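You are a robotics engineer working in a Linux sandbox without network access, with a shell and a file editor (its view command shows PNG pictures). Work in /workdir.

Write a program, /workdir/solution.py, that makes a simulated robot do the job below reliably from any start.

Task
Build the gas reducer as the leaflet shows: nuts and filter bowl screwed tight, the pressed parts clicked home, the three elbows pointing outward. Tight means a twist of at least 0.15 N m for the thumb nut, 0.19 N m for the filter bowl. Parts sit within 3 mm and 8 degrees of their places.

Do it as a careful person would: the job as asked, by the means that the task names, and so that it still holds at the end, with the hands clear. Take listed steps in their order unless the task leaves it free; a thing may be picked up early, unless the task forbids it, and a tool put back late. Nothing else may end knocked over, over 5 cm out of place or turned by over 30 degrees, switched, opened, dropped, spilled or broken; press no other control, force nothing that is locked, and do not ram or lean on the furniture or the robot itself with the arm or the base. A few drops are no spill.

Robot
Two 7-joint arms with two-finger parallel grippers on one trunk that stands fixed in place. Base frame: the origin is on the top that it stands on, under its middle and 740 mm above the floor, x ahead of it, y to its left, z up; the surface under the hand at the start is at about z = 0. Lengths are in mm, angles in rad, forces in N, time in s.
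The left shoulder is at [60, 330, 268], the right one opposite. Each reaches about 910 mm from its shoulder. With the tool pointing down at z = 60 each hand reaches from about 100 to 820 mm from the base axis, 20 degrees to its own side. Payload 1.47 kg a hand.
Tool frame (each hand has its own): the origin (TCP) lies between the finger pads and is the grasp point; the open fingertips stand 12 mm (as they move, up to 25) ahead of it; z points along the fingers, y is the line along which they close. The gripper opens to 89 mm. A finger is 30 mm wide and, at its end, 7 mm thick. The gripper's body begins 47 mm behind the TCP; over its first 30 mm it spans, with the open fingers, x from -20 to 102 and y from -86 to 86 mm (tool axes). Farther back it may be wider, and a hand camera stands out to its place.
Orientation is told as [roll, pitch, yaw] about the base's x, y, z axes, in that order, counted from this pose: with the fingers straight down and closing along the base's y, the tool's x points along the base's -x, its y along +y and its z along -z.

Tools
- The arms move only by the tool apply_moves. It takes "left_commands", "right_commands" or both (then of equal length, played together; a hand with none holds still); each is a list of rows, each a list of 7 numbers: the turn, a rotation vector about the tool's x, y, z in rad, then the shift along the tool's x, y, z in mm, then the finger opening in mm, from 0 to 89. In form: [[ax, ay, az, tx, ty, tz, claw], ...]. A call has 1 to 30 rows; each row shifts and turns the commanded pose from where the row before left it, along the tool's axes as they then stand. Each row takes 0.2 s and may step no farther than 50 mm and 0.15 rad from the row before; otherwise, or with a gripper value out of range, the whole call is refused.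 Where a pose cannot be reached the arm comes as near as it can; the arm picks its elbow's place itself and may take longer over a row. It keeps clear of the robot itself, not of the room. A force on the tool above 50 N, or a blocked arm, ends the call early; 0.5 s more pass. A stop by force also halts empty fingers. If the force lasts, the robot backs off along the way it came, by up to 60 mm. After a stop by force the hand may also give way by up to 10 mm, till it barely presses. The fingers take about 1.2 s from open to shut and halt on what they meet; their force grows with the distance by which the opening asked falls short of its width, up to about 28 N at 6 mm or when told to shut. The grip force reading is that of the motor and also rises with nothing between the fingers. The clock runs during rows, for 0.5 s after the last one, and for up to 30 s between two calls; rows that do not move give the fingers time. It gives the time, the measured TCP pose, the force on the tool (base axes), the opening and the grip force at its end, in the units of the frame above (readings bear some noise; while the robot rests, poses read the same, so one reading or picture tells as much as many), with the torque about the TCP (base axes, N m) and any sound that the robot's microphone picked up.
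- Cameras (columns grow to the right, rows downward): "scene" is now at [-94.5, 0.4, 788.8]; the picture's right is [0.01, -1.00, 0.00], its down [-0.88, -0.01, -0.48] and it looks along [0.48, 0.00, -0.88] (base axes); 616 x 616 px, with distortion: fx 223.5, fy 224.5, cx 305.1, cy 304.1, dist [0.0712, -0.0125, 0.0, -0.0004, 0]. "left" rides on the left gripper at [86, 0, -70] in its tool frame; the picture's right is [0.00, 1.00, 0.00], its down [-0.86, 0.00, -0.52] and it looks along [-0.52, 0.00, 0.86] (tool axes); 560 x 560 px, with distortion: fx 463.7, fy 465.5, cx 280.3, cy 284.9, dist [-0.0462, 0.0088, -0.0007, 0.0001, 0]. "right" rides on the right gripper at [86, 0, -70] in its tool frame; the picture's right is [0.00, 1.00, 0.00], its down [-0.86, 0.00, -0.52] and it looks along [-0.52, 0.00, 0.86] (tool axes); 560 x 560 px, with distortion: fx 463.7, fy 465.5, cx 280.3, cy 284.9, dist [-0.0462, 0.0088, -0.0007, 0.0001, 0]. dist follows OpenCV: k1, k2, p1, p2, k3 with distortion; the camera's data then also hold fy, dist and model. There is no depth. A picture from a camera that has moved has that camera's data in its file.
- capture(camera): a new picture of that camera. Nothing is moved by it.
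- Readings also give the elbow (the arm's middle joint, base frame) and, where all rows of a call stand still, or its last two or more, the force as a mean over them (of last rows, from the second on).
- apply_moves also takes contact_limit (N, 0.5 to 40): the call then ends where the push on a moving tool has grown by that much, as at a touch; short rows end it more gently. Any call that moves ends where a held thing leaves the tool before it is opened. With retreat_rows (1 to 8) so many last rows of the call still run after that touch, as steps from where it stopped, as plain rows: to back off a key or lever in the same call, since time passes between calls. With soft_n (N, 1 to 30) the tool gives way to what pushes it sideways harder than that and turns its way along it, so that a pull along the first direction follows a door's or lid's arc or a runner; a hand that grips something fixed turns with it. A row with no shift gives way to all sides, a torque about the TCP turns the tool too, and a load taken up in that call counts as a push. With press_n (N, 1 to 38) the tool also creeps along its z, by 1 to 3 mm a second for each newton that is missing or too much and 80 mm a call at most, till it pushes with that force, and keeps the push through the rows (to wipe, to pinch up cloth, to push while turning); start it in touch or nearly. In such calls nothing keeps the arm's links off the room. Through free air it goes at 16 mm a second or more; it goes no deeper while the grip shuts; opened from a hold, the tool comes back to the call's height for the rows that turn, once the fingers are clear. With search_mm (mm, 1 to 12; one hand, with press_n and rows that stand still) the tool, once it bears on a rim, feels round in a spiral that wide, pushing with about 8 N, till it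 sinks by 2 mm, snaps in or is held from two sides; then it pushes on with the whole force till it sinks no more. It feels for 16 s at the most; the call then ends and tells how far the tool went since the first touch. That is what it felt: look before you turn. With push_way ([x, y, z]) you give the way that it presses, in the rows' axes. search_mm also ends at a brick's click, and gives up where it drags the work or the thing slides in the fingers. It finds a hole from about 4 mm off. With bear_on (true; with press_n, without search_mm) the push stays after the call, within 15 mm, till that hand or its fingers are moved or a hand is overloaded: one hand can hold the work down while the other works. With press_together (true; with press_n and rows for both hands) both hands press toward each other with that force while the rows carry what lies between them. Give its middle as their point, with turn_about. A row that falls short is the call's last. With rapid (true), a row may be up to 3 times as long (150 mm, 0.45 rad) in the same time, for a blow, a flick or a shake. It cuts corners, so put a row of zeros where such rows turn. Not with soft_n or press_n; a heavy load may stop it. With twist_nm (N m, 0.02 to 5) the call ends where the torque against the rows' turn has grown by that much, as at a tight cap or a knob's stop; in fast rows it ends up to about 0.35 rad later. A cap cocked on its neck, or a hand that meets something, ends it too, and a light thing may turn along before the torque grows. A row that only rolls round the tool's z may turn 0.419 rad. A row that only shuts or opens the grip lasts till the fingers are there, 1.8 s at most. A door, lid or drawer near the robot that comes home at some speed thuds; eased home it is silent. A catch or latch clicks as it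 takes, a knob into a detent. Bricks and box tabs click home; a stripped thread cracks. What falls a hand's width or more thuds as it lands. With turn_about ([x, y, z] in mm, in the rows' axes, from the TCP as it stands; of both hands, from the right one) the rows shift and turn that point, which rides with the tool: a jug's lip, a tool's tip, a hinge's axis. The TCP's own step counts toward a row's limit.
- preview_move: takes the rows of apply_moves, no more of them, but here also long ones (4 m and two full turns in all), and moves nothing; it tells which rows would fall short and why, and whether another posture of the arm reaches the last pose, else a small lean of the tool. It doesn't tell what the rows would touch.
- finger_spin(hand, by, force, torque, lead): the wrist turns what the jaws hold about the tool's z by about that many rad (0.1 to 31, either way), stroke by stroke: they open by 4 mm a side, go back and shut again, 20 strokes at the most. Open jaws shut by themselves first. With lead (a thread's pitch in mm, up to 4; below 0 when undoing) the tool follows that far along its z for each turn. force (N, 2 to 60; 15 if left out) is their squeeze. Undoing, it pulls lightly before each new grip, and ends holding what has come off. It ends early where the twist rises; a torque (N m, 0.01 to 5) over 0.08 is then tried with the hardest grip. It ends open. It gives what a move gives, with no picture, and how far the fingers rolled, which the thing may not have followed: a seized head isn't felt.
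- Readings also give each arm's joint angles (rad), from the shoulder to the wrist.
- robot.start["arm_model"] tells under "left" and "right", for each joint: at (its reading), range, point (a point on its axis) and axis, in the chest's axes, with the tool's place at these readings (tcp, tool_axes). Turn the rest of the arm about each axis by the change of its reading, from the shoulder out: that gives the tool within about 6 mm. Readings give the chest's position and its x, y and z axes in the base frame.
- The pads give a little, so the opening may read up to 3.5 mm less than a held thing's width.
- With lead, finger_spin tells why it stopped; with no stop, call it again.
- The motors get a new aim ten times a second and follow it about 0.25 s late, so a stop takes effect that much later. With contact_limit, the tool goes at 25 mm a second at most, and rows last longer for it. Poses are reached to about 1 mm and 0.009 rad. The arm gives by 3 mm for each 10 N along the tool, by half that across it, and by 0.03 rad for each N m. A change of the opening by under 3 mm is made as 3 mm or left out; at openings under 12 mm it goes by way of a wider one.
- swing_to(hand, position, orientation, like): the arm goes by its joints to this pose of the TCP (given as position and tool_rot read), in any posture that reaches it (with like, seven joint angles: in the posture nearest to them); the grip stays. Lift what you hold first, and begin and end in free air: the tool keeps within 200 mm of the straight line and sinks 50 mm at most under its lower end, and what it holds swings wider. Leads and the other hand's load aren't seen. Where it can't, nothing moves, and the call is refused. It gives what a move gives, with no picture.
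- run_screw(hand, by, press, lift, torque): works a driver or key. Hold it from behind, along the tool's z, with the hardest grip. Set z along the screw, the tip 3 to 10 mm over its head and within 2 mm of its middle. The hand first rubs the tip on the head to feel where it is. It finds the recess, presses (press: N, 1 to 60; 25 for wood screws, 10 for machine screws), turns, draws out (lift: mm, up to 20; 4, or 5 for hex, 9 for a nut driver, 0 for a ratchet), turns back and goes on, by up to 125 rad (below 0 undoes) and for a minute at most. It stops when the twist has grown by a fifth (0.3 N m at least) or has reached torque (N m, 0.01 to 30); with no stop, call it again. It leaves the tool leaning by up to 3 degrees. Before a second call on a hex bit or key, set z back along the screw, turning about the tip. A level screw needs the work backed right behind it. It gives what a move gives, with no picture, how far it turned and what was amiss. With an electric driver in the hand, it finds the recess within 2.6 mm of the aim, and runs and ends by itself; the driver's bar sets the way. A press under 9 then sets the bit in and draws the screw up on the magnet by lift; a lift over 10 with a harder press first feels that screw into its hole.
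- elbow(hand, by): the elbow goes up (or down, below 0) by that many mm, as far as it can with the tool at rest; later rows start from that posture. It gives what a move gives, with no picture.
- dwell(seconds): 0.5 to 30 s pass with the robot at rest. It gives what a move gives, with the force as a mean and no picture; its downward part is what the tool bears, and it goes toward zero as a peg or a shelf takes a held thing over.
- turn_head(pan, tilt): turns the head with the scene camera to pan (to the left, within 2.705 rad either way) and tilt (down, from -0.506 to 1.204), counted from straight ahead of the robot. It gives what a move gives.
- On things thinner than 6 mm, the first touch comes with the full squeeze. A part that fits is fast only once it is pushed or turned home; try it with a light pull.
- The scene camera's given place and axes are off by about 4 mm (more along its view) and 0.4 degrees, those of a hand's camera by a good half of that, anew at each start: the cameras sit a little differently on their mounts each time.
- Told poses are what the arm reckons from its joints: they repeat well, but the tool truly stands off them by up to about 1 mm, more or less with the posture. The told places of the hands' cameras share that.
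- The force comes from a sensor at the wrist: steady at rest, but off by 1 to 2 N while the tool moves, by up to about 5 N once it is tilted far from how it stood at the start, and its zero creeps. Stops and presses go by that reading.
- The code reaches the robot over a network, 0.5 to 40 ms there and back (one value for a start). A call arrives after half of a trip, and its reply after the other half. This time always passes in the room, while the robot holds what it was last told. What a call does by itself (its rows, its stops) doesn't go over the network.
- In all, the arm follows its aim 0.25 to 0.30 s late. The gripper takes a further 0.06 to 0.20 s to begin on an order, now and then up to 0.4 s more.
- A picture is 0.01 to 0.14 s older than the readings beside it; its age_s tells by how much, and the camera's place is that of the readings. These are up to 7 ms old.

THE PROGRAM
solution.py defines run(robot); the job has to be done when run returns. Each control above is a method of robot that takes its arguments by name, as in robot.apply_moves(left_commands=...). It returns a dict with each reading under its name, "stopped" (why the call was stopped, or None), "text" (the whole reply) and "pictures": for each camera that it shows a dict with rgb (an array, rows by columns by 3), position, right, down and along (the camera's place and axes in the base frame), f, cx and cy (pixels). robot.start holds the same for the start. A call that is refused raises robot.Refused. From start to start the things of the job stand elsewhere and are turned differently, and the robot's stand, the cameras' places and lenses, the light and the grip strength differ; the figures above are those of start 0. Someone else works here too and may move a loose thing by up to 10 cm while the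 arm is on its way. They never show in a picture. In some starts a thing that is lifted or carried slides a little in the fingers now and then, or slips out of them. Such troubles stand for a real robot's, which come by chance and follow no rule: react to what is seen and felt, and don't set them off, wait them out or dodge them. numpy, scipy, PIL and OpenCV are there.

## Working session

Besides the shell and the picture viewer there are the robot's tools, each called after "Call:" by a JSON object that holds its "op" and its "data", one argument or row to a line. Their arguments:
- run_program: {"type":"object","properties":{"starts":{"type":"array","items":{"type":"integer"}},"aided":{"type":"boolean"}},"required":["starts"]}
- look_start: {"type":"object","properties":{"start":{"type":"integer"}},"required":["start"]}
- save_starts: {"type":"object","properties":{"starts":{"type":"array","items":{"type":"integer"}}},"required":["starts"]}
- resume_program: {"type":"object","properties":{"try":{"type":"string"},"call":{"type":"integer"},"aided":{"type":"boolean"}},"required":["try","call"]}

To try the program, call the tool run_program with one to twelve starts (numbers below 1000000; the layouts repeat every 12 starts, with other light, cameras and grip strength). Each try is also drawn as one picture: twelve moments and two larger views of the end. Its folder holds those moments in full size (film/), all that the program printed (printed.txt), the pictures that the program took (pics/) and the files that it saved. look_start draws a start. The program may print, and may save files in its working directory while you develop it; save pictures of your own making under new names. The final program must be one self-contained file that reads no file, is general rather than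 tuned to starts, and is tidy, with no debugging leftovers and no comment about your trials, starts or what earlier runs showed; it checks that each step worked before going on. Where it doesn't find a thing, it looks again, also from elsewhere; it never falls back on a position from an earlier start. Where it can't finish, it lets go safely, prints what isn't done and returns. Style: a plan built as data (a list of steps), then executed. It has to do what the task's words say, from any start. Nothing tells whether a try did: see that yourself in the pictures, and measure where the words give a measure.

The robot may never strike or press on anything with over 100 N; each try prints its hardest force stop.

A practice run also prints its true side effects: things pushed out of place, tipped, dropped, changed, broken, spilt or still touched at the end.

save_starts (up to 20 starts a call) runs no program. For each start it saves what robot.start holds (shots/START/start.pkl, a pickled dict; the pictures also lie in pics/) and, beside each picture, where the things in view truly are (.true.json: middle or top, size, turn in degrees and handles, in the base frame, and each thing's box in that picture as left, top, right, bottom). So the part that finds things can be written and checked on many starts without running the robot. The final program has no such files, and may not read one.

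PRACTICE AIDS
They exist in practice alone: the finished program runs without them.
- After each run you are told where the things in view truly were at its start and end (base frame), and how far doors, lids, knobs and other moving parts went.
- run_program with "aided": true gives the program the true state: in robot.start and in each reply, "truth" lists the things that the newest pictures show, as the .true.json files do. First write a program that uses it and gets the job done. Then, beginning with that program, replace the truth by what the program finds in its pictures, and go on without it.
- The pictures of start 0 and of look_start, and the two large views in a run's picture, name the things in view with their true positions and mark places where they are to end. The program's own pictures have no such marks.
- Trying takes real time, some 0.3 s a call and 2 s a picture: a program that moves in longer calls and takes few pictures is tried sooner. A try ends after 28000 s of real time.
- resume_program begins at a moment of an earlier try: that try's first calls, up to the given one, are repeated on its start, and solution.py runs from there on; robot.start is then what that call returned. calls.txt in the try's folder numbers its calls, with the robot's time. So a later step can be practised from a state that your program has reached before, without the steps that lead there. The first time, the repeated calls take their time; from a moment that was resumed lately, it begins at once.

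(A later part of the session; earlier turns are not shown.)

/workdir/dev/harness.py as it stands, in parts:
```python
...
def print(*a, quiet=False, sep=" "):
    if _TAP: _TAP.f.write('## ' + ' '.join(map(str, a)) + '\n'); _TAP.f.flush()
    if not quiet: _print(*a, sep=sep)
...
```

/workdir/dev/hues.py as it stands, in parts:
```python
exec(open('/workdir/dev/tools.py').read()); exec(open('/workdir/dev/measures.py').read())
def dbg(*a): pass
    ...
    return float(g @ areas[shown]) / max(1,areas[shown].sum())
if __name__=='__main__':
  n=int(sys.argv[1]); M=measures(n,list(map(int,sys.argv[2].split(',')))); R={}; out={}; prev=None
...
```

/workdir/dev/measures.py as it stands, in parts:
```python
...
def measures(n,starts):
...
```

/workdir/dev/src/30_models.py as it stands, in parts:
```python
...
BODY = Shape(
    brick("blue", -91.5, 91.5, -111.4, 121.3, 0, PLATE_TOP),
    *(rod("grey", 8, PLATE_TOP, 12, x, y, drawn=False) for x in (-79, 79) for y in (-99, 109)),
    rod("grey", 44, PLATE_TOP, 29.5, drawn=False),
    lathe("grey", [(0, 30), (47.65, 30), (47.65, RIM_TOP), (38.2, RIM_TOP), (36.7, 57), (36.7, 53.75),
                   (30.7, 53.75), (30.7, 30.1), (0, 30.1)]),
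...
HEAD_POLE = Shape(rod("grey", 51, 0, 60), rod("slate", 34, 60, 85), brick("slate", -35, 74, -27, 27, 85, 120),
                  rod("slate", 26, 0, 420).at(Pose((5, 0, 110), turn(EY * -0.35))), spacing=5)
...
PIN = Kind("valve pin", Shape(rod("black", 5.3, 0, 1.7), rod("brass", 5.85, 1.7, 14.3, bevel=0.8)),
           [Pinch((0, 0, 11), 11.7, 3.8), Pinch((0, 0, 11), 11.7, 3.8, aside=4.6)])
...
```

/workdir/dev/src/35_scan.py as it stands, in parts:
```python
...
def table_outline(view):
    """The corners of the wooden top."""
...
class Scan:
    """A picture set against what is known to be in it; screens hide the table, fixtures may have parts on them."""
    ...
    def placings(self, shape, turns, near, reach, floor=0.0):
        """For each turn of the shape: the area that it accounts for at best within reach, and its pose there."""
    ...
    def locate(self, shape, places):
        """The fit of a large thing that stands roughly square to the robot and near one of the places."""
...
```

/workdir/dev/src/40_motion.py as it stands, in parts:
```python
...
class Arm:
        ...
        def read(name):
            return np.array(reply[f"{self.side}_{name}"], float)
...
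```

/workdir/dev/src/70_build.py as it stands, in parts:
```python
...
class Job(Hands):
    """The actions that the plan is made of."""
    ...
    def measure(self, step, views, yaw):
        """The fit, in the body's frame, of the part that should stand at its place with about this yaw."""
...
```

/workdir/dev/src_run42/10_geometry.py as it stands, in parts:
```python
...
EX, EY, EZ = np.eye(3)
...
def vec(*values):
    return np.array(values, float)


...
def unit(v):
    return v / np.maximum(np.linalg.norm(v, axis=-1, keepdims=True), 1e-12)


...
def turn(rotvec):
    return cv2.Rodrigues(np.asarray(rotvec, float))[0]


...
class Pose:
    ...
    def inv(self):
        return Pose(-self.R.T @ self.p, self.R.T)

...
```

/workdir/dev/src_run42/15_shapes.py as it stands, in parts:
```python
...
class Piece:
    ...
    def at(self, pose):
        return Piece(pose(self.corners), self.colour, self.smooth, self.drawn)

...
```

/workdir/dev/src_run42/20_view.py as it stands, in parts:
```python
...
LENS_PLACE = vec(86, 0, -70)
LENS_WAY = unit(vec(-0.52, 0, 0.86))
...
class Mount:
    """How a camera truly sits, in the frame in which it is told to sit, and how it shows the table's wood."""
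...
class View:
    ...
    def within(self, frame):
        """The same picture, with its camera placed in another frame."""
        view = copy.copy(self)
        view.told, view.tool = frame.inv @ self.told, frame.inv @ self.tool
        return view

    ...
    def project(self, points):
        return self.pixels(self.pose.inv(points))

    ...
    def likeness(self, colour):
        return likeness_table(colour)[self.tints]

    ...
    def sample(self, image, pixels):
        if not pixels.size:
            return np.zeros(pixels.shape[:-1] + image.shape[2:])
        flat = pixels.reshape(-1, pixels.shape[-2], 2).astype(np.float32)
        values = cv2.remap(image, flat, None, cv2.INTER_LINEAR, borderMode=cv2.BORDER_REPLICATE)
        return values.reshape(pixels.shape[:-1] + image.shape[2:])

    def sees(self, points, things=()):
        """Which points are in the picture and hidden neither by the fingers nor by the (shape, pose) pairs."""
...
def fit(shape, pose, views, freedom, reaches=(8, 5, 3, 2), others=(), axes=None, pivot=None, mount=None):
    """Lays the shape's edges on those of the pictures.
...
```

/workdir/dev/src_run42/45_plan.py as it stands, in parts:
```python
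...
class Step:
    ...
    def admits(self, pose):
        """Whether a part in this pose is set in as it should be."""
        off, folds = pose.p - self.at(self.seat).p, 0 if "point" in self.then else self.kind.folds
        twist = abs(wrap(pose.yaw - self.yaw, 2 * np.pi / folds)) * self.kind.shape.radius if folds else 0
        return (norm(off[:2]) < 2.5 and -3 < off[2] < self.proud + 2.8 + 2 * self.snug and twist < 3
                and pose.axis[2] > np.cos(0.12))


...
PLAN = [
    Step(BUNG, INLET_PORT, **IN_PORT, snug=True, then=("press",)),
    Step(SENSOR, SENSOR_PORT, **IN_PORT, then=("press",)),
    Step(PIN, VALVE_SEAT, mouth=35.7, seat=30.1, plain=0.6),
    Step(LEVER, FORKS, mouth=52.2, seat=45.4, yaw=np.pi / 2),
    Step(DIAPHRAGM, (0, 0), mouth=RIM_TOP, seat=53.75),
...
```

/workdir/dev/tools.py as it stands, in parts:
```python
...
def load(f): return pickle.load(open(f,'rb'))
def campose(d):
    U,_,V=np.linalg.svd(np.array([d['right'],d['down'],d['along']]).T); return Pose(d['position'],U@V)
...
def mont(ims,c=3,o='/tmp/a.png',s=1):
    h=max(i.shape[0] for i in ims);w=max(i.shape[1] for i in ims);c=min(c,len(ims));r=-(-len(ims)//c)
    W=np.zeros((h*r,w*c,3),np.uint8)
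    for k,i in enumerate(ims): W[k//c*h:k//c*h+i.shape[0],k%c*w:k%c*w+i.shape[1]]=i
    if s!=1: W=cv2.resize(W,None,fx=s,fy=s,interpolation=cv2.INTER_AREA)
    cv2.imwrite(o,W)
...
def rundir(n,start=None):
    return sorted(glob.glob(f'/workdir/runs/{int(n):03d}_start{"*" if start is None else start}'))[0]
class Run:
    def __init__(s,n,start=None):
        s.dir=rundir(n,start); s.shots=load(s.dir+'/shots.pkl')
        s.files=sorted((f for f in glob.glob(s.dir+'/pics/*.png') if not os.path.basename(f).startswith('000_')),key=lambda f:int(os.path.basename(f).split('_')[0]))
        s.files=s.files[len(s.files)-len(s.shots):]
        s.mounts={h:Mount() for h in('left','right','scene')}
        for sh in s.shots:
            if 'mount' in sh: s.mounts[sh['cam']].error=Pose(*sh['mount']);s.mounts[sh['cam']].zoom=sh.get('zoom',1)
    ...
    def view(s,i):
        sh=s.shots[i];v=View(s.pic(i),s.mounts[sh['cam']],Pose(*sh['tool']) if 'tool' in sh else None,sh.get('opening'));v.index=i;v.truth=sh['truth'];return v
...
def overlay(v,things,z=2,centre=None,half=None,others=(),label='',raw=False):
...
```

View /tmp/a.png

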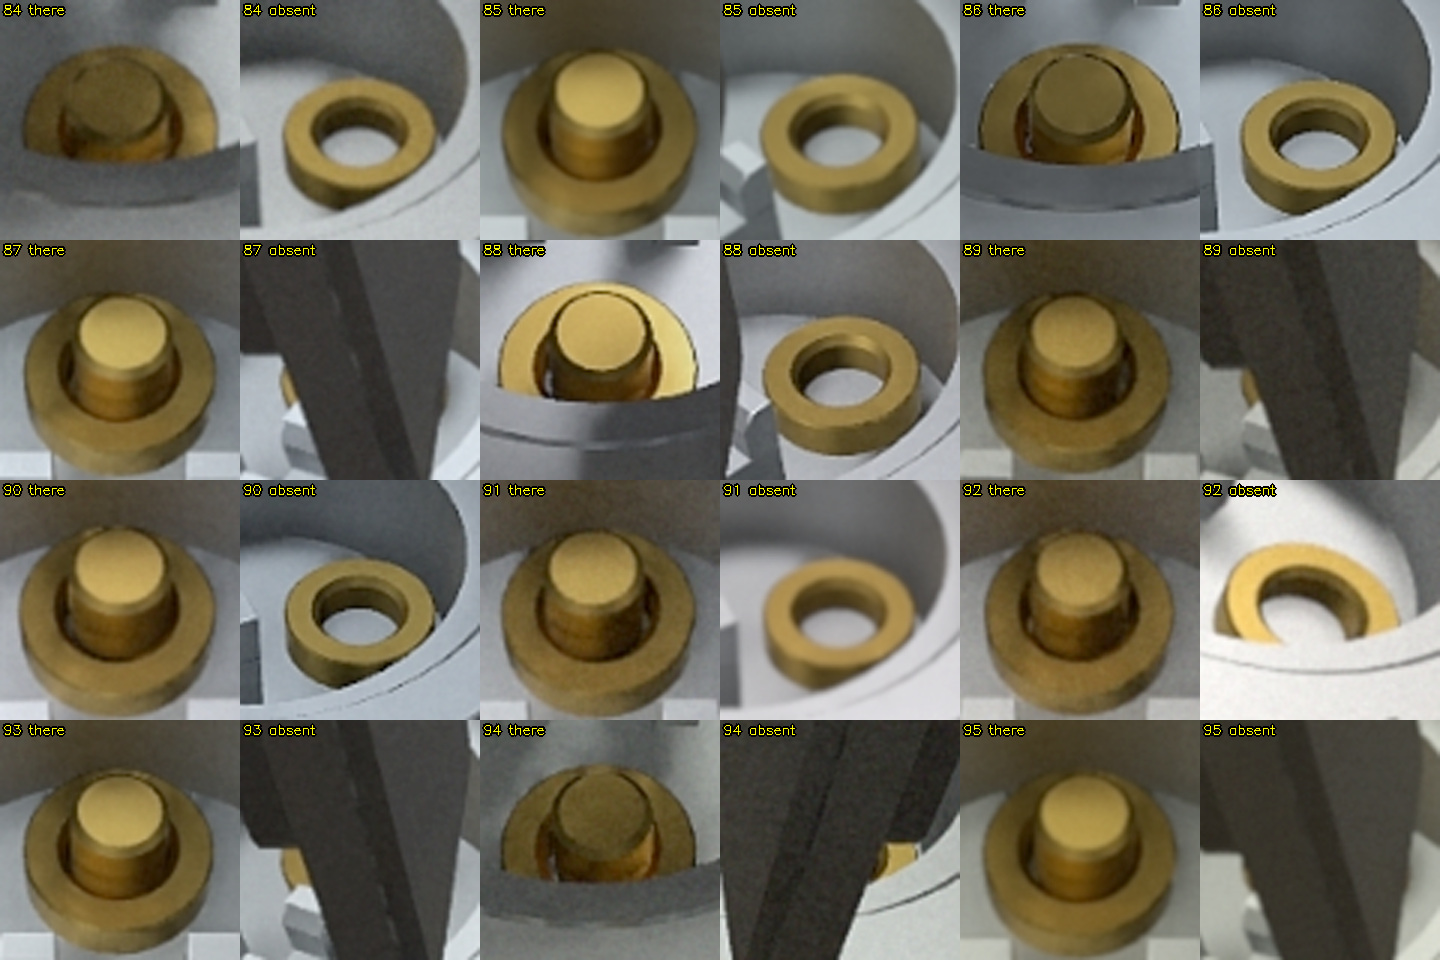

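```bash
cd /workdir; cat > dev/bare.py <<'EOF'
exec(open('/workdir/dev/tools.py').read()); exec(open('/workdir/dev/measures.py').read())
def dbg(*a): pass
def share(view, colour, shape, pose, others):
    points, normals, colours, areas = shape.patches
    areas = areas * (unit(pose.inv(view.pose.p) - points) * normals).sum(1)
    shown = areas > 0
    shown[shown] = view.sees(pose(points[shown]), [(shape, pose), *others])
    return float(view.sample(view.likeness(colour), view.project(pose(points[shown]))) @ areas[shown]) / max(1,areas[shown].sum())
st=PLAN[2]; j=Job.__new__(Job); j.built={d:d.at(d.seat) for d in PLAN[:2]}; j.upset=set()
others=[(BODY,Pose())]+[(d.kind.shape,p) for d,p in j.built.items()]
def rep(tag,vs):
    f=j.measure(st,vs,0); print(tag, round(f.score,2), round(f.shown), st.admits(f.pose), [round(share(v,'grey',PIN.shape,f.pose,others),2) for v in vs], f.pose.p-st.at(st.seat).p)
CAMT=Pose(LENS_PLACE,np.c_[EY,np.cross(LENS_WAY,EY),LENS_WAY])
def rawview(f,mount,opening=89):
    d=json.load(open(f[:-3]+'json'));d['rgb']=cv2.imread(f)[...,::-1]
    return View(d,mount,campose(d)@CAMT.inv,opening)
def rawrun(n,s):
    D=rundir(n,s); F=sorted((f for f in glob.glob(D+'/pics/*.png') if not os.path.basename(f).startswith('000_')),key=lambda f:int(os.path.basename(f).split('_')[0]))
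    d=json.load(open(F[0][:-3]+'json'));d['rgb']=cv2.imread(F[0])[...,::-1]; v=View(d,Mount()); o=table_outline(v)
    body=Scan(v,o,[(HEAD_POLE,Pose())]).locate(BODY,[vec(x,y,BODY.half[2]) for x in (220,420) for y in range(-500,501,200)]).pose
    mounts={}
    for h in('left','right'):
        mounts[h]=Mount(); vs=sorted([rawview(f,mounts[h]) for f in F[1:7] if h in f],key=lambda v:v.pose.p[2])
        turns = [turn(EZ * yaw) @ body.R for yaw in np.linspace(-0.1, 0.1, 9)]
        pose = max(Scan(vs[-1],o,[]).placings(BODY, turns, body(BODY.middle), 40), key=first)[1]
        pose = fit(BODY, pose, vs[-1:], (10, 10, 0, 0, 0, 0.05), (10, 6, 3)).pose
        f=fit(BODY,pose,vs,(5,5,.4,0,0,.03),(12,8,5,3,2,2),mount=mounts[h]); body=f.pose
    return F,mounts,body
def bodyview(f,mounts,body,opening):
    v=rawview(f,mounts['left' if 'left' in f else 'right'],opening)
    b=fit(BODY,body,[v],(2,2,.7,0,0,.01),(8,5,3,2)); return v.within(b.pose)
if __name__=='__main__':
    prev=None
    for m in measures(37,range(84,96)):
        if m['k']==2 and m['after']=='set':
            r=Run(37,m['start'])
            rep(f"{m['start']} there",[r.view(m['shot']).within(m['body'])])
            rep(f"{m['start']}    absent",[r.view(prev['shot']).within(prev['body'])])
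            rep(f"{m['start']}    absent cal",[r.view(i).within(m['body']) for i in (4,6)])
            rep(f"{m['start']}    absent cal",[r.view(i).within(m['body']) for i in (1,)])
        prev=m
    F,mounts,body=rawrun(42,106)
    vs=[bodyview(F[i],mounts,body,o) for i,o in ((42,40),(43,89),(44,89))]; print(F[40:46])
    for k in (1,2,3): rep('106',vs[:k])
    mont([overlay(v,[],4,st.at(38).p,50,raw=True) for v in vs],3)
EOF
python3 dev/bare.py
```

```text
84 there 0.67 223 True [np.float64(0.0)] [ 0.06  0.07 -0.93]
84    absent 0.49 152 True [np.float64(0.33)] [ 1.03  0.02 -1.16]
84    absent cal 0.49 388 False [np.float64(0.49), np.float64(0.39)] [ 0.13 -0.59  0.  ]
84    absent cal 0.38 227 True [np.float64(0.6)] [0.03 0.03 2.09]
85 there 0.76 223 True [np.float64(0.0)] [ 0.02 -0.04 -0.48]
85    absent 0.35 181 True [np.float64(0.43)] [ 0.02 -0.    2.01]
85    absent cal 0.53 389 False [np.float64(0.48), np.float64(0.39)] [ 0.4  -0.71 -0.03]
85    absent cal 0.36 172 True [np.float64(0.63)] [ 0.54  1.17 -0.69]
86 there 0.91 231 True [np.float64(0.0)] [-0.1   0.03 -0.46]
86    absent 0.37 181 True [np.float64(0.45)] [ 0.01 -0.02  1.98]
86    absent cal 0.48 313 False [np.float64(0.69), np.float64(0.35)] [-0.53  0.65 -1.41]
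86    absent cal 0.34 233 False [np.float64(0.63)] [1.6  0.52 4.43]
87 there 0.75 215 True [np.float64(0.0)] [ 0.14 -0.06 -0.99]
87    absent 0.0 0 True [0.0] [0. 0. 0.]
87    absent cal 0.43 367 False [np.float64(0.48), np.float64(0.4)] [ 0.14  0.09 -0.19]
87    absent cal 0.42 171 True [np.float64(0.59)] [ 0.79  0.78 -0.56]
88 there 0.83 233 True [np.float64(0.0)] [-0.22  0.   -0.07]
88    absent 0.42 191 True [np.float64(0.41)] [ 0.02 -0.01  1.95]
88    absent cal 0.51 336 False [np.float64(0.67), np.float64(0.39)] [-1.09  0.49 -0.76]
88    absent cal 0.42 179 True [np.float64(0.67)] [ 0.47  0.54 -0.38]
89 there 0.7 215 True [np.float64(0.0)] [-0.14 -0.03 -0.67]
89    absent 0.0 0 True [0.0] [0. 0. 0.]
89    absent cal 0.52 328 False [np.float64(0.67), np.float64(0.41)] [-1.27 -0.18 -0.71]
89    absent cal 0.42 173 True [np.float64(0.71)] [ 0.62  0.7  -0.49]
90 there 0.76 229 True [np.float64(0.0)] [ 0.11 -0.    0.07]
90    absent 0.39 174 True [np.float64(0.44)] [ 0.02 -0.    1.96]
90    absent cal 0.51 301 False [np.float64(0.66), np.float64(0.37)] [-0.01  1.09 -0.41]
90    absent cal 0.33 225 True [np.float64(0.66)] [0.05 0.01 2.09]
91 there 0.77 226 True [np.float64(0.0)] [-0.21  0.    0.12]
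91    absent 0.36 172 True [np.float64(0.42)] [0.04 0.02 1.68]
91    absent cal 0.45 389 False [np.float64(0.49), np.float64(0.41)] [ 0.71 -0.25  0.01]
91    absent cal 0.26 191 True [np.float64(0.68)] [-0.01  0.03 -0.11]
92 there 0.81 225 True [np.float64(0.0)] [ 0.04 -0.    0.16]
92    absent 0.49 188 True [np.float64(0.38)] [ 0.07  0.01 -1.8 ]
92    absent cal 0.52 392 False [np.float64(0.49), np.float64(0.39)] [ 0.48 -0.44  0.32]
92    absent cal 0.39 166 True [np.float64(0.67)] [ 0.62  1.02 -0.65]
93 there 0.83 217 True [np.float64(0.0)] [ 0.03 -0.04 -0.67]
93    absent 0.0 0 True [0.0] [0. 0. 0.]
93    absent cal 0.49 358 False [np.float64(0.47), np.float64(0.39)] [ 0.08 -0.86 -0.1 ]
93    absent cal 0.45 164 True [np.float64(0.65)] [ 0.94  0.59 -0.6 ]
94 there 0.75 224 True [np.float64(0.0)] [-0.3  -0.02  0.08]
94    absent 0.0 0 True [0.0] [0. 0. 0.]
94    absent cal 0.51 441 False [np.float64(0.49), np.float64(0.36)] [-0.68  0.84  2.78]
94    absent cal 0.41 170 True [np.float64(0.67)] [ 0.78  0.8  -0.54]
95 there 0.65 218 True [np.float64(0.0)] [ 0.06 -0.04 -0.73]
95    absent 0.0 0 True [0.0] [0. 0. 0.]
95    absent cal 0.51 450 False [np.float64(0.47), np.float64(0.43)] [-0.65  0.03  3.17]
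95    absent cal 0.35 231 True [np.float64(0.73)] [0.03 0.02 2.11]
['/workdir/runs/042_start106/pics/223_right.png', '/workdir/runs/042_start106/pics/226_right.png', '/workdir/runs/042_start106/pics/232_right.png', '/workdir/runs/042_start106/pics/238_right.png', '/workdir/runs/042_start106/pics/241_right.png', '/workdir/runs/042_start106/pics/245_right.png']
106 0.37 231 True [np.float64(0.36)] [ 0.04 -0.04  0.78]
106 0.47 456 True [np.float64(0.35), np.float64(0.0)] [-0.    0.05  1.68]
106 0.49 650 True [np.float64(0.35), np.float64(0.0), np.float64(0.0)] [-0.03 -0.1   1.02]
```

View /tmp/a.png

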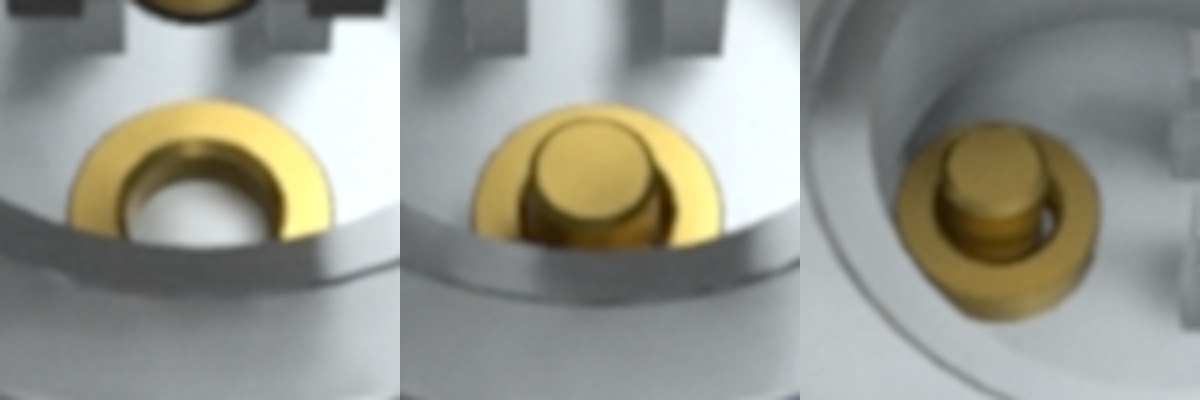

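```bash
cd /workdir; cat > /tmp/p2.py <<'EOF'
__name__='x'
exec(open('/workdir/dev/bare.py').read())
F,mounts,body=rawrun(42,106)
vs=[bodyview(F[i],mounts,body,o) for i,o in ((43,40),(44,89),(45,89))]
for k in (1,2,3): rep('106',vs[:k])
for v in vs: rep('106 single',[v])
f=j.measure(st,vs,0); print(f.pose.axis)
mont([overlay(v,[(PIN.shape,f.pose)],5,st.at(38).p,40,others=others) for v in vs]+[overlay(v,[(BODY,Pose())],5,st.at(38).p,40,others=[(PIN.shape,f.pose)]) for v in vs],3)
EOF
python3 /tmp/p2.py; sed -n 225,250p runs/042_start106/calls.txt
```

```text
106 0.57 224 True [np.float64(0.0)] [-0.01 -0.07  1.11]
106 0.61 399 False [np.float64(0.0), np.float64(0.0)] [-0.15 -1.43  0.21]
106 0.56 621 True [np.float64(0.0), np.float64(0.0), np.float64(0.0)] [-0.03 -0.06  1.12]
106 single 0.57 224 True [np.float64(0.0)] [-0.01 -0.07  1.11]
106 single 0.66 215 False [np.float64(0.0)] [-1.36  0.84  4.04]
106 single 0.61 211 True [np.float64(0.0)] [0.06 0.01 1.54]
[ 0. -0.  1.]
225 449.5 s apply_moves
226 449.5 s capture
227 449.7 s preview_move
228 454.2 s apply_moves
229 457.2 s swing_to
230 457.2 s preview_move
231 462.0 s apply_moves
232 462.0 s capture
233 485.2 s preview_move
234 486.9 s apply_moves
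235 486.9 s capture
236 490.3 s preview_move
237 492.4 s apply_moves
238 492.5 s capture
239 495.3 s preview_move
240 497.7 s apply_moves
241 497.7 s capture
242 499.9 s preview_move
243 503.8 s apply_moves
244 503.8 s capture
245 506.9 s preview_move
246 510.1 s apply_moves
247 510.1 s capture
248 513.1 s preview_move
249 516.4 s apply_moves
250 516.4 s capture
```

View /tmp/a.png

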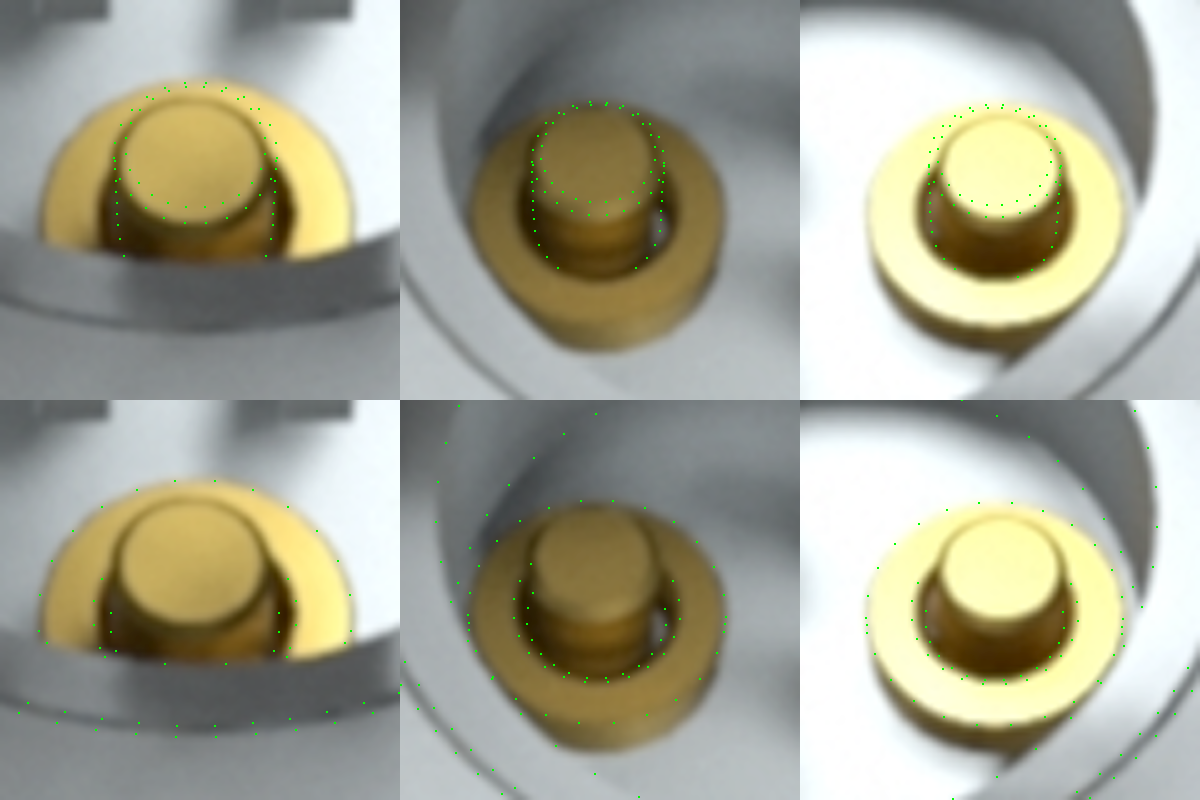

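```bash
cd /workdir; cat > /tmp/p3.py <<'EOF'
exec(open('/workdir/dev/tools.py').read()); exec(open('/workdir/dev/measures.py').read())
out={}
for d in sorted(glob.glob('runs/0[23]*/log.txt')):
    n,s=d.split('/')[1].split('_start')
    if int(n)<23: continue
    try: M=measures(int(n),[int(s)])
    except Exception as e: continue
    if not M or max(m['k'] for m in M)<10 or max(m['k'] for m in M)>=len(PLAN): continue
    if '===== '+PLAN[0].kind.name not in open(d).read(): continue
    for m in M: out.setdefault(PLAN[m['k']].kind.name,[]).append((m['score'],f"{n}/{s}",m['nv']))
for k,v in out.items(): print(k,len(v),np.median([a[0] for a in v]),sorted(v)[:7])
EOF
python3 /tmp/p3.py
```

```text
inlet bung 78 0.78 [(0.17, '034/78', 1), (0.25, '034/78', 3), (0.28, '034/78', 2), (0.55, '031/7', 1), (0.57, '023/29', 1), (0.61, '031/0', 1), (0.62, '023/29', 1)]
temperature sensor 122 0.76 [(0.18, '034/76', 1), (0.24, '031/3', 1), (0.27, '031/3', 3), (0.29, '034/76', 3), (0.31, '031/3', 2), (0.33, '034/76', 2), (0.62, '037/91', 1)]
valve pin 62 0.77 [(0.4, '031/9', 1), (0.45, '031/9', 2), (0.45, '031/9', 3), (0.46, '034/77', 1), (0.46, '034/77', 2), (0.46, '034/77', 3), (0.64, '028/41', 1)]
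valve lever 64 0.76 [(0.21, '031/9', 1), (0.25, '031/9', 2), (0.26, '031/9', 3), (0.3, '034/80', 3), (0.32, '034/80', 2), (0.49, '034/80', 1), (0.62, '030/51', 1)]
diaphragm 57 0.81 [(0.66, '028/41', 1), (0.68, '028/45', 1), (0.69, '031/6', 1), (0.69, '037/84', 1), (0.7, '034/81', 1), (0.72, '030/52', 1), (0.72, '030/58', 1)]
main spring 72 0.73 [(0.16, '031/5', 1), (0.16, '031/6', 1), (0.18, '034/75', 1), (0.18, '034/76', 3), (0.2, '034/76', 1), (0.25, '034/75', 3), (0.26, '034/75', 2)]
spring seat 78 0.79 [(0.22, '031/5', 1), (0.23, '031/5', 2), (0.23, '031/5', 3), (0.27, '034/81', 1), (0.3, '031/6', 1), (0.31, '034/81', 2), (0.33, '034/81', 3)]
cover 64 0.68 [(0.25, '031/5', 1), (0.26, '034/78', 2), (0.27, '034/78', 1), (0.27, '034/78', 3), (0.28, '031/5', 2), (0.28, '031/5', 3), (0.42, '028/39', 1)]
thumb nut 508 0.86 [(0.16, '031/9', 1), (0.17, '030/69', 1), (0.17, '034/72', 2), (0.18, '031/6', 3), (0.18, '034/77', 1), (0.19, '031/4', 2), (0.19, '031/6', 2)]
adjuster cap 117 0.79 [(0.19, '034/72', 2), (0.19, '034/72', 3), (0.23, '034/72', 1), (0.23, '034/74', 3), (0.24, '034/74', 1), (0.25, '034/74', 2), (0.26, '031/8', 1)]
filter element 78 0.73 [(0.24, '034/74', 3), (0.25, '031/6', 1), (0.25, '034/74', 2), (0.26, '034/73', 3), (0.27, '034/77', 1), (0.27, '034/77', 3), (0.28, '031/2', 1)]
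ring magnet 68 0.74 [(0.22, '031/3', 3), (0.27, '034/77', 3), (0.28, '034/77', 2), (0.3, '034/77', 1), (0.31, '031/3', 2), (0.32, '031/3', 1), (0.58, '037/84', 1)]
filter bowl 108 0.85 [(0.17, '031/7', 2), (0.17, '031/7', 3), (0.21, '031/7', 1), (0.59, '034/79', 1), (0.61, '031/7', 1), (0.62, '031/8', 1), (0.63, '031/0', 1)]
gas elbow 146 0.73 [(0.11, '034/72', 1), (0.16, '034/72', 3), (0.2, '031/3', 2), (0.2, '031/3', 3), (0.24, '034/72', 2), (0.29, '031/3', 1), (0.55, '030/54', 2)]
water elbow 233 0.69 [(0.5, '037/84', 1), (0.58, '028/45', 1), (0.59, '028/45', 1), (0.6, '037/85', 1), (0.61, '028/46', 1), (0.61, '030/51', 1), (0.61, '030/52', 1)]
```

```bash
cd /workdir; sed -i 's/if int(n)<23: continue/if int(n)<23 or int(n) in (31,34): continue/' /tmp/p3.py; python3 /tmp/p3.py; grep -n "measure" runs/028_start39/log.txt | sed -n 8,16p;  grep -n "measure\|=====" runs/037_start84/log.txt | tail -12
```

```text
inlet bung 52 0.78 [(0.57, '023/29', 1), (0.62, '023/29', 1), (0.62, '023/35', 1), (0.63, '028/45', 1), (0.63, '030/50', 1), (0.64, '023/30', 1), (0.67, '030/54', 1)]
temperature sensor 76 0.77 [(0.62, '037/91', 1), (0.67, '023/34', 1), (0.67, '030/55', 1), (0.67, '037/86', 1), (0.68, '030/48', 1), (0.68, '030/52', 1), (0.69, '023/24', 1)]
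valve pin 38 0.775 [(0.64, '028/41', 1), (0.65, '037/95', 1), (0.66, '028/39', 1), (0.66, '028/45', 1), (0.66, '037/84', 1), (0.67, '023/31', 1), (0.69, '023/27', 1)]
valve lever 39 0.76 [(0.62, '030/51', 1), (0.65, '037/90', 2), (0.68, '028/44', 1), (0.69, '028/41', 1), (0.71, '023/33', 1), (0.71, '023/34', 1), (0.72, '028/47', 1)]
diaphragm 38 0.81 [(0.66, '028/41', 1), (0.68, '028/45', 1), (0.69, '037/84', 1), (0.72, '030/52', 1), (0.72, '030/58', 1), (0.74, '030/50', 1), (0.74, '037/86', 1)]
main spring 41 0.73 [(0.54, '028/46', 1), (0.56, '028/36', 1), (0.59, '023/30', 1), (0.59, '023/33', 1), (0.59, '028/45', 1), (0.61, '023/31', 1), (0.61, '028/41', 1)]
spring seat 38 0.835 [(0.65, '037/88', 1), (0.69, '030/57', 1), (0.74, '028/46', 1), (0.74, '037/84', 1), (0.76, '023/24', 1), (0.76, '028/41', 1), (0.76, '030/51', 1)]
cover 39 0.68 [(0.42, '028/39', 1), (0.45, '028/39', 2), (0.51, '023/35', 1), (0.58, '028/41', 1), (0.61, '023/24', 1), (0.61, '037/84', 1), (0.63, '028/45', 1)]
thumb nut 308 0.87 [(0.17, '030/69', 1), (0.21, '030/69', 1), (0.22, '030/69', 2), (0.23, '030/69', 3), (0.28, '030/69', 3), (0.31, '030/69', 2), (0.69, '030/58', 1)]
adjuster cap 69 0.8 [(0.66, '023/24', 1), (0.7, '028/37', 1), (0.7, '030/51', 1), (0.7, '037/87', 1), (0.7, '037/87', 1), (0.72, '037/84', 1), (0.73, '030/51', 1)]
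filter element 35 0.74 [(0.68, '028/41', 1), (0.69, '037/95', 1), (0.7, '037/85', 1), (0.71, '037/94', 1), (0.72, '023/30', 1), (0.72, '030/50', 1), (0.72, '030/55', 1)]
ring magnet 34 0.765 [(0.58, '037/84', 1), (0.63, '028/36', 1), (0.63, '028/45', 1), (0.64, '030/56', 1), (0.68, '030/54', 1), (0.68, '030/57', 1), (0.68, '037/85', 1)]
filter bowl 66 0.855 [(0.76, '028/41', 1), (0.79, '023/34', 1), (0.8, '028/41', 1), (0.8, '028/45', 1), (0.8, '037/84', 1), (0.81, '028/44', 1), (0.81, '030/57', 1)]
gas elbow 94 0.73 [(0.55, '030/54', 2), (0.6, '037/90', 1), (0.62, '028/41', 1), (0.62, '028/46', 1), (0.62, '030/54', 1), (0.62, '030/58', 1), (0.62, '037/86', 1)]
water elbow 169 0.69 [(0.5, '037/84', 1), (0.58, '028/45', 1), (0.59, '028/45', 1), (0.6, '037/85', 1), (0.61, '028/46', 1), (0.61, '030/51', 1), (0.61, '030/52', 1)]
435:## measure 1 [ 0.53 -0.02 -0.04] [ 0.49 -0.17] yaw -0.0 0.82 489
465:307 t552.5 apply_moves {'left':(4,[0.0,0.0,0.0,0.0,0.0,0.0],29.4),'press_n':6,'search_mm':4,'push_way':[-0.020998456534033823,0.004998876711802565,0.9997670108854406]} -> [344.7,98.5,102.6] [0.004,0.026,2.417] [0.4,0.3,-0.9] [0.01,0.05,0.01] 36.9 25.5 q[0.3,-0.2,0.4,2.6,0.1,0.7,-0.1] the left tool went since the first touch: [-1.8, -1.3, -16.1] | stopped in row 4 (left hand): it sank and bears again, or is held from two sides; the commanded pose is now the measured one
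472:## measure 1 [-0.25 -1.44 -0.13] [ 0.41 -0.05] yaw 4.8 0.42 3892
477:## measure 2 [-0.15 -1.55  0.06] [0.24 0.07] yaw 5.0 0.45 6956
496:325 t581.4 apply_moves {'left':(4,[-0.0,-0.0,-0.01,0.02,-0.22,-64.99],12.100000000000001)} -> [368.2,-78.7,94.2] [0.002,-0.004,1.834] [0.0,0.1,0.9] [-0.01,0.01,-0.01] 12.4 0.0 q[0.0,0.5,1.0,2.0,-0.6,0.9,0.0] stopped in row 4 (left hand): the held thing left the tool; the commanded pose is now the measured one
541:## measure 1 [0.02 0.22 5.87] [-0.21  0.17] yaw 15.0 0.9 464
563:## measure 1 [ 0.04  0.04 -0.27] [-0.14  0.1 ] yaw 15.0 0.89 465
593:388 t848.1 apply_moves {'right':(4,[0.0,0.0,0.0,0.0,0.0,0.0],12.100000000000001),'press_n':6,'search_mm':4,'push_way':[0.008999878500492074,-0.001999917667267682,0.9999575003550402]} -> [306.7,60.3,101.0] [-0.003,0.012,-2.375] [-0.2,0.2,0.4] [0.09,-0.05,0.03] 18.3 22.4 q[0.9,0.2,0.1,2.3,-0.0,0.7,0.3] the right tool went since the first touch: [-0.3, -0.4, -0.2] | stopped in row 4 (right hand): it sank and bears again, or is held from two sides; the commanded pose is now the measured one
600:## measure 1 [0.06 0.1  3.84] [-0.07 -0.05] yaw -0.2 0.71 453
1289:## measure 1 [-0.02 -0.17  0.81] [0.03 0.08] yaw 5.1 0.74 587
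1303:## measure 1 [0.23 0.01 1.6 ] [ 0.37 -0.17] yaw -1.9 0.5 648
1328:## measure 1 [ 0.05 -0.08  0.5 ] [0.4  0.17] yaw -2.2 0.75 614
1329:## ===== water elbow
1367:924 t2340.1 apply_moves {'right':(28,[0.33,-0.74,-2.43,-170.76,-47.73,-61.58],31.299999999999997)} -> [400.0,-249.3,144.3] [0.522,0.211,1.932] [-1.4,0.9,1.9] [-0.01,-0.32,0.11] 30.7 0.2 q[0.3,0.1,0.0,2.1,-0.2,1.4,1.7] heard: thud | stopped in row 12 (right hand): the held thing left the tool; the commanded pose is now the measured one
1369:## ===== water elbow
1468:## ===== water elbow
1529:## ===== water elbow
1595:1088 t2655.0 apply_moves {'left':(4,[0.0,0.0,0.0,0.0,0.0,0.0],31.299999999999997),'press_n':6,'search_mm':4,'push_way':[0.5695842938384343,-0.0,0.8219329243999003]} -> [340.8,-90.0,65.1] [0.0,-0.625,-3.142] [-0.4,-0.3,1.0] [-0.06,-0.06,0.09] 39.7 24.1 q[0.3,0.8,0.6,1.6,0.1,1.3,0.8] the left tool went since the first touch: [0.0, 0.9, -5.5] | stopped in row 4 (left hand): it sank and bears again, or is held from two sides; the commanded pose is now the measured one
1602:## measure 1 [0.03 0.24 1.2 ] [0.11 0.07] yaw -5.0 0.69 540
1616:## measure 1 [-0.02  1.37  0.91] [ 0.64 -3.57] yaw 1.0 0.64 639
1639:## measure 1 [ 0.04 -0.06  0.42] [ 0.46 -0.04] yaw 0.1 0.74 632
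```

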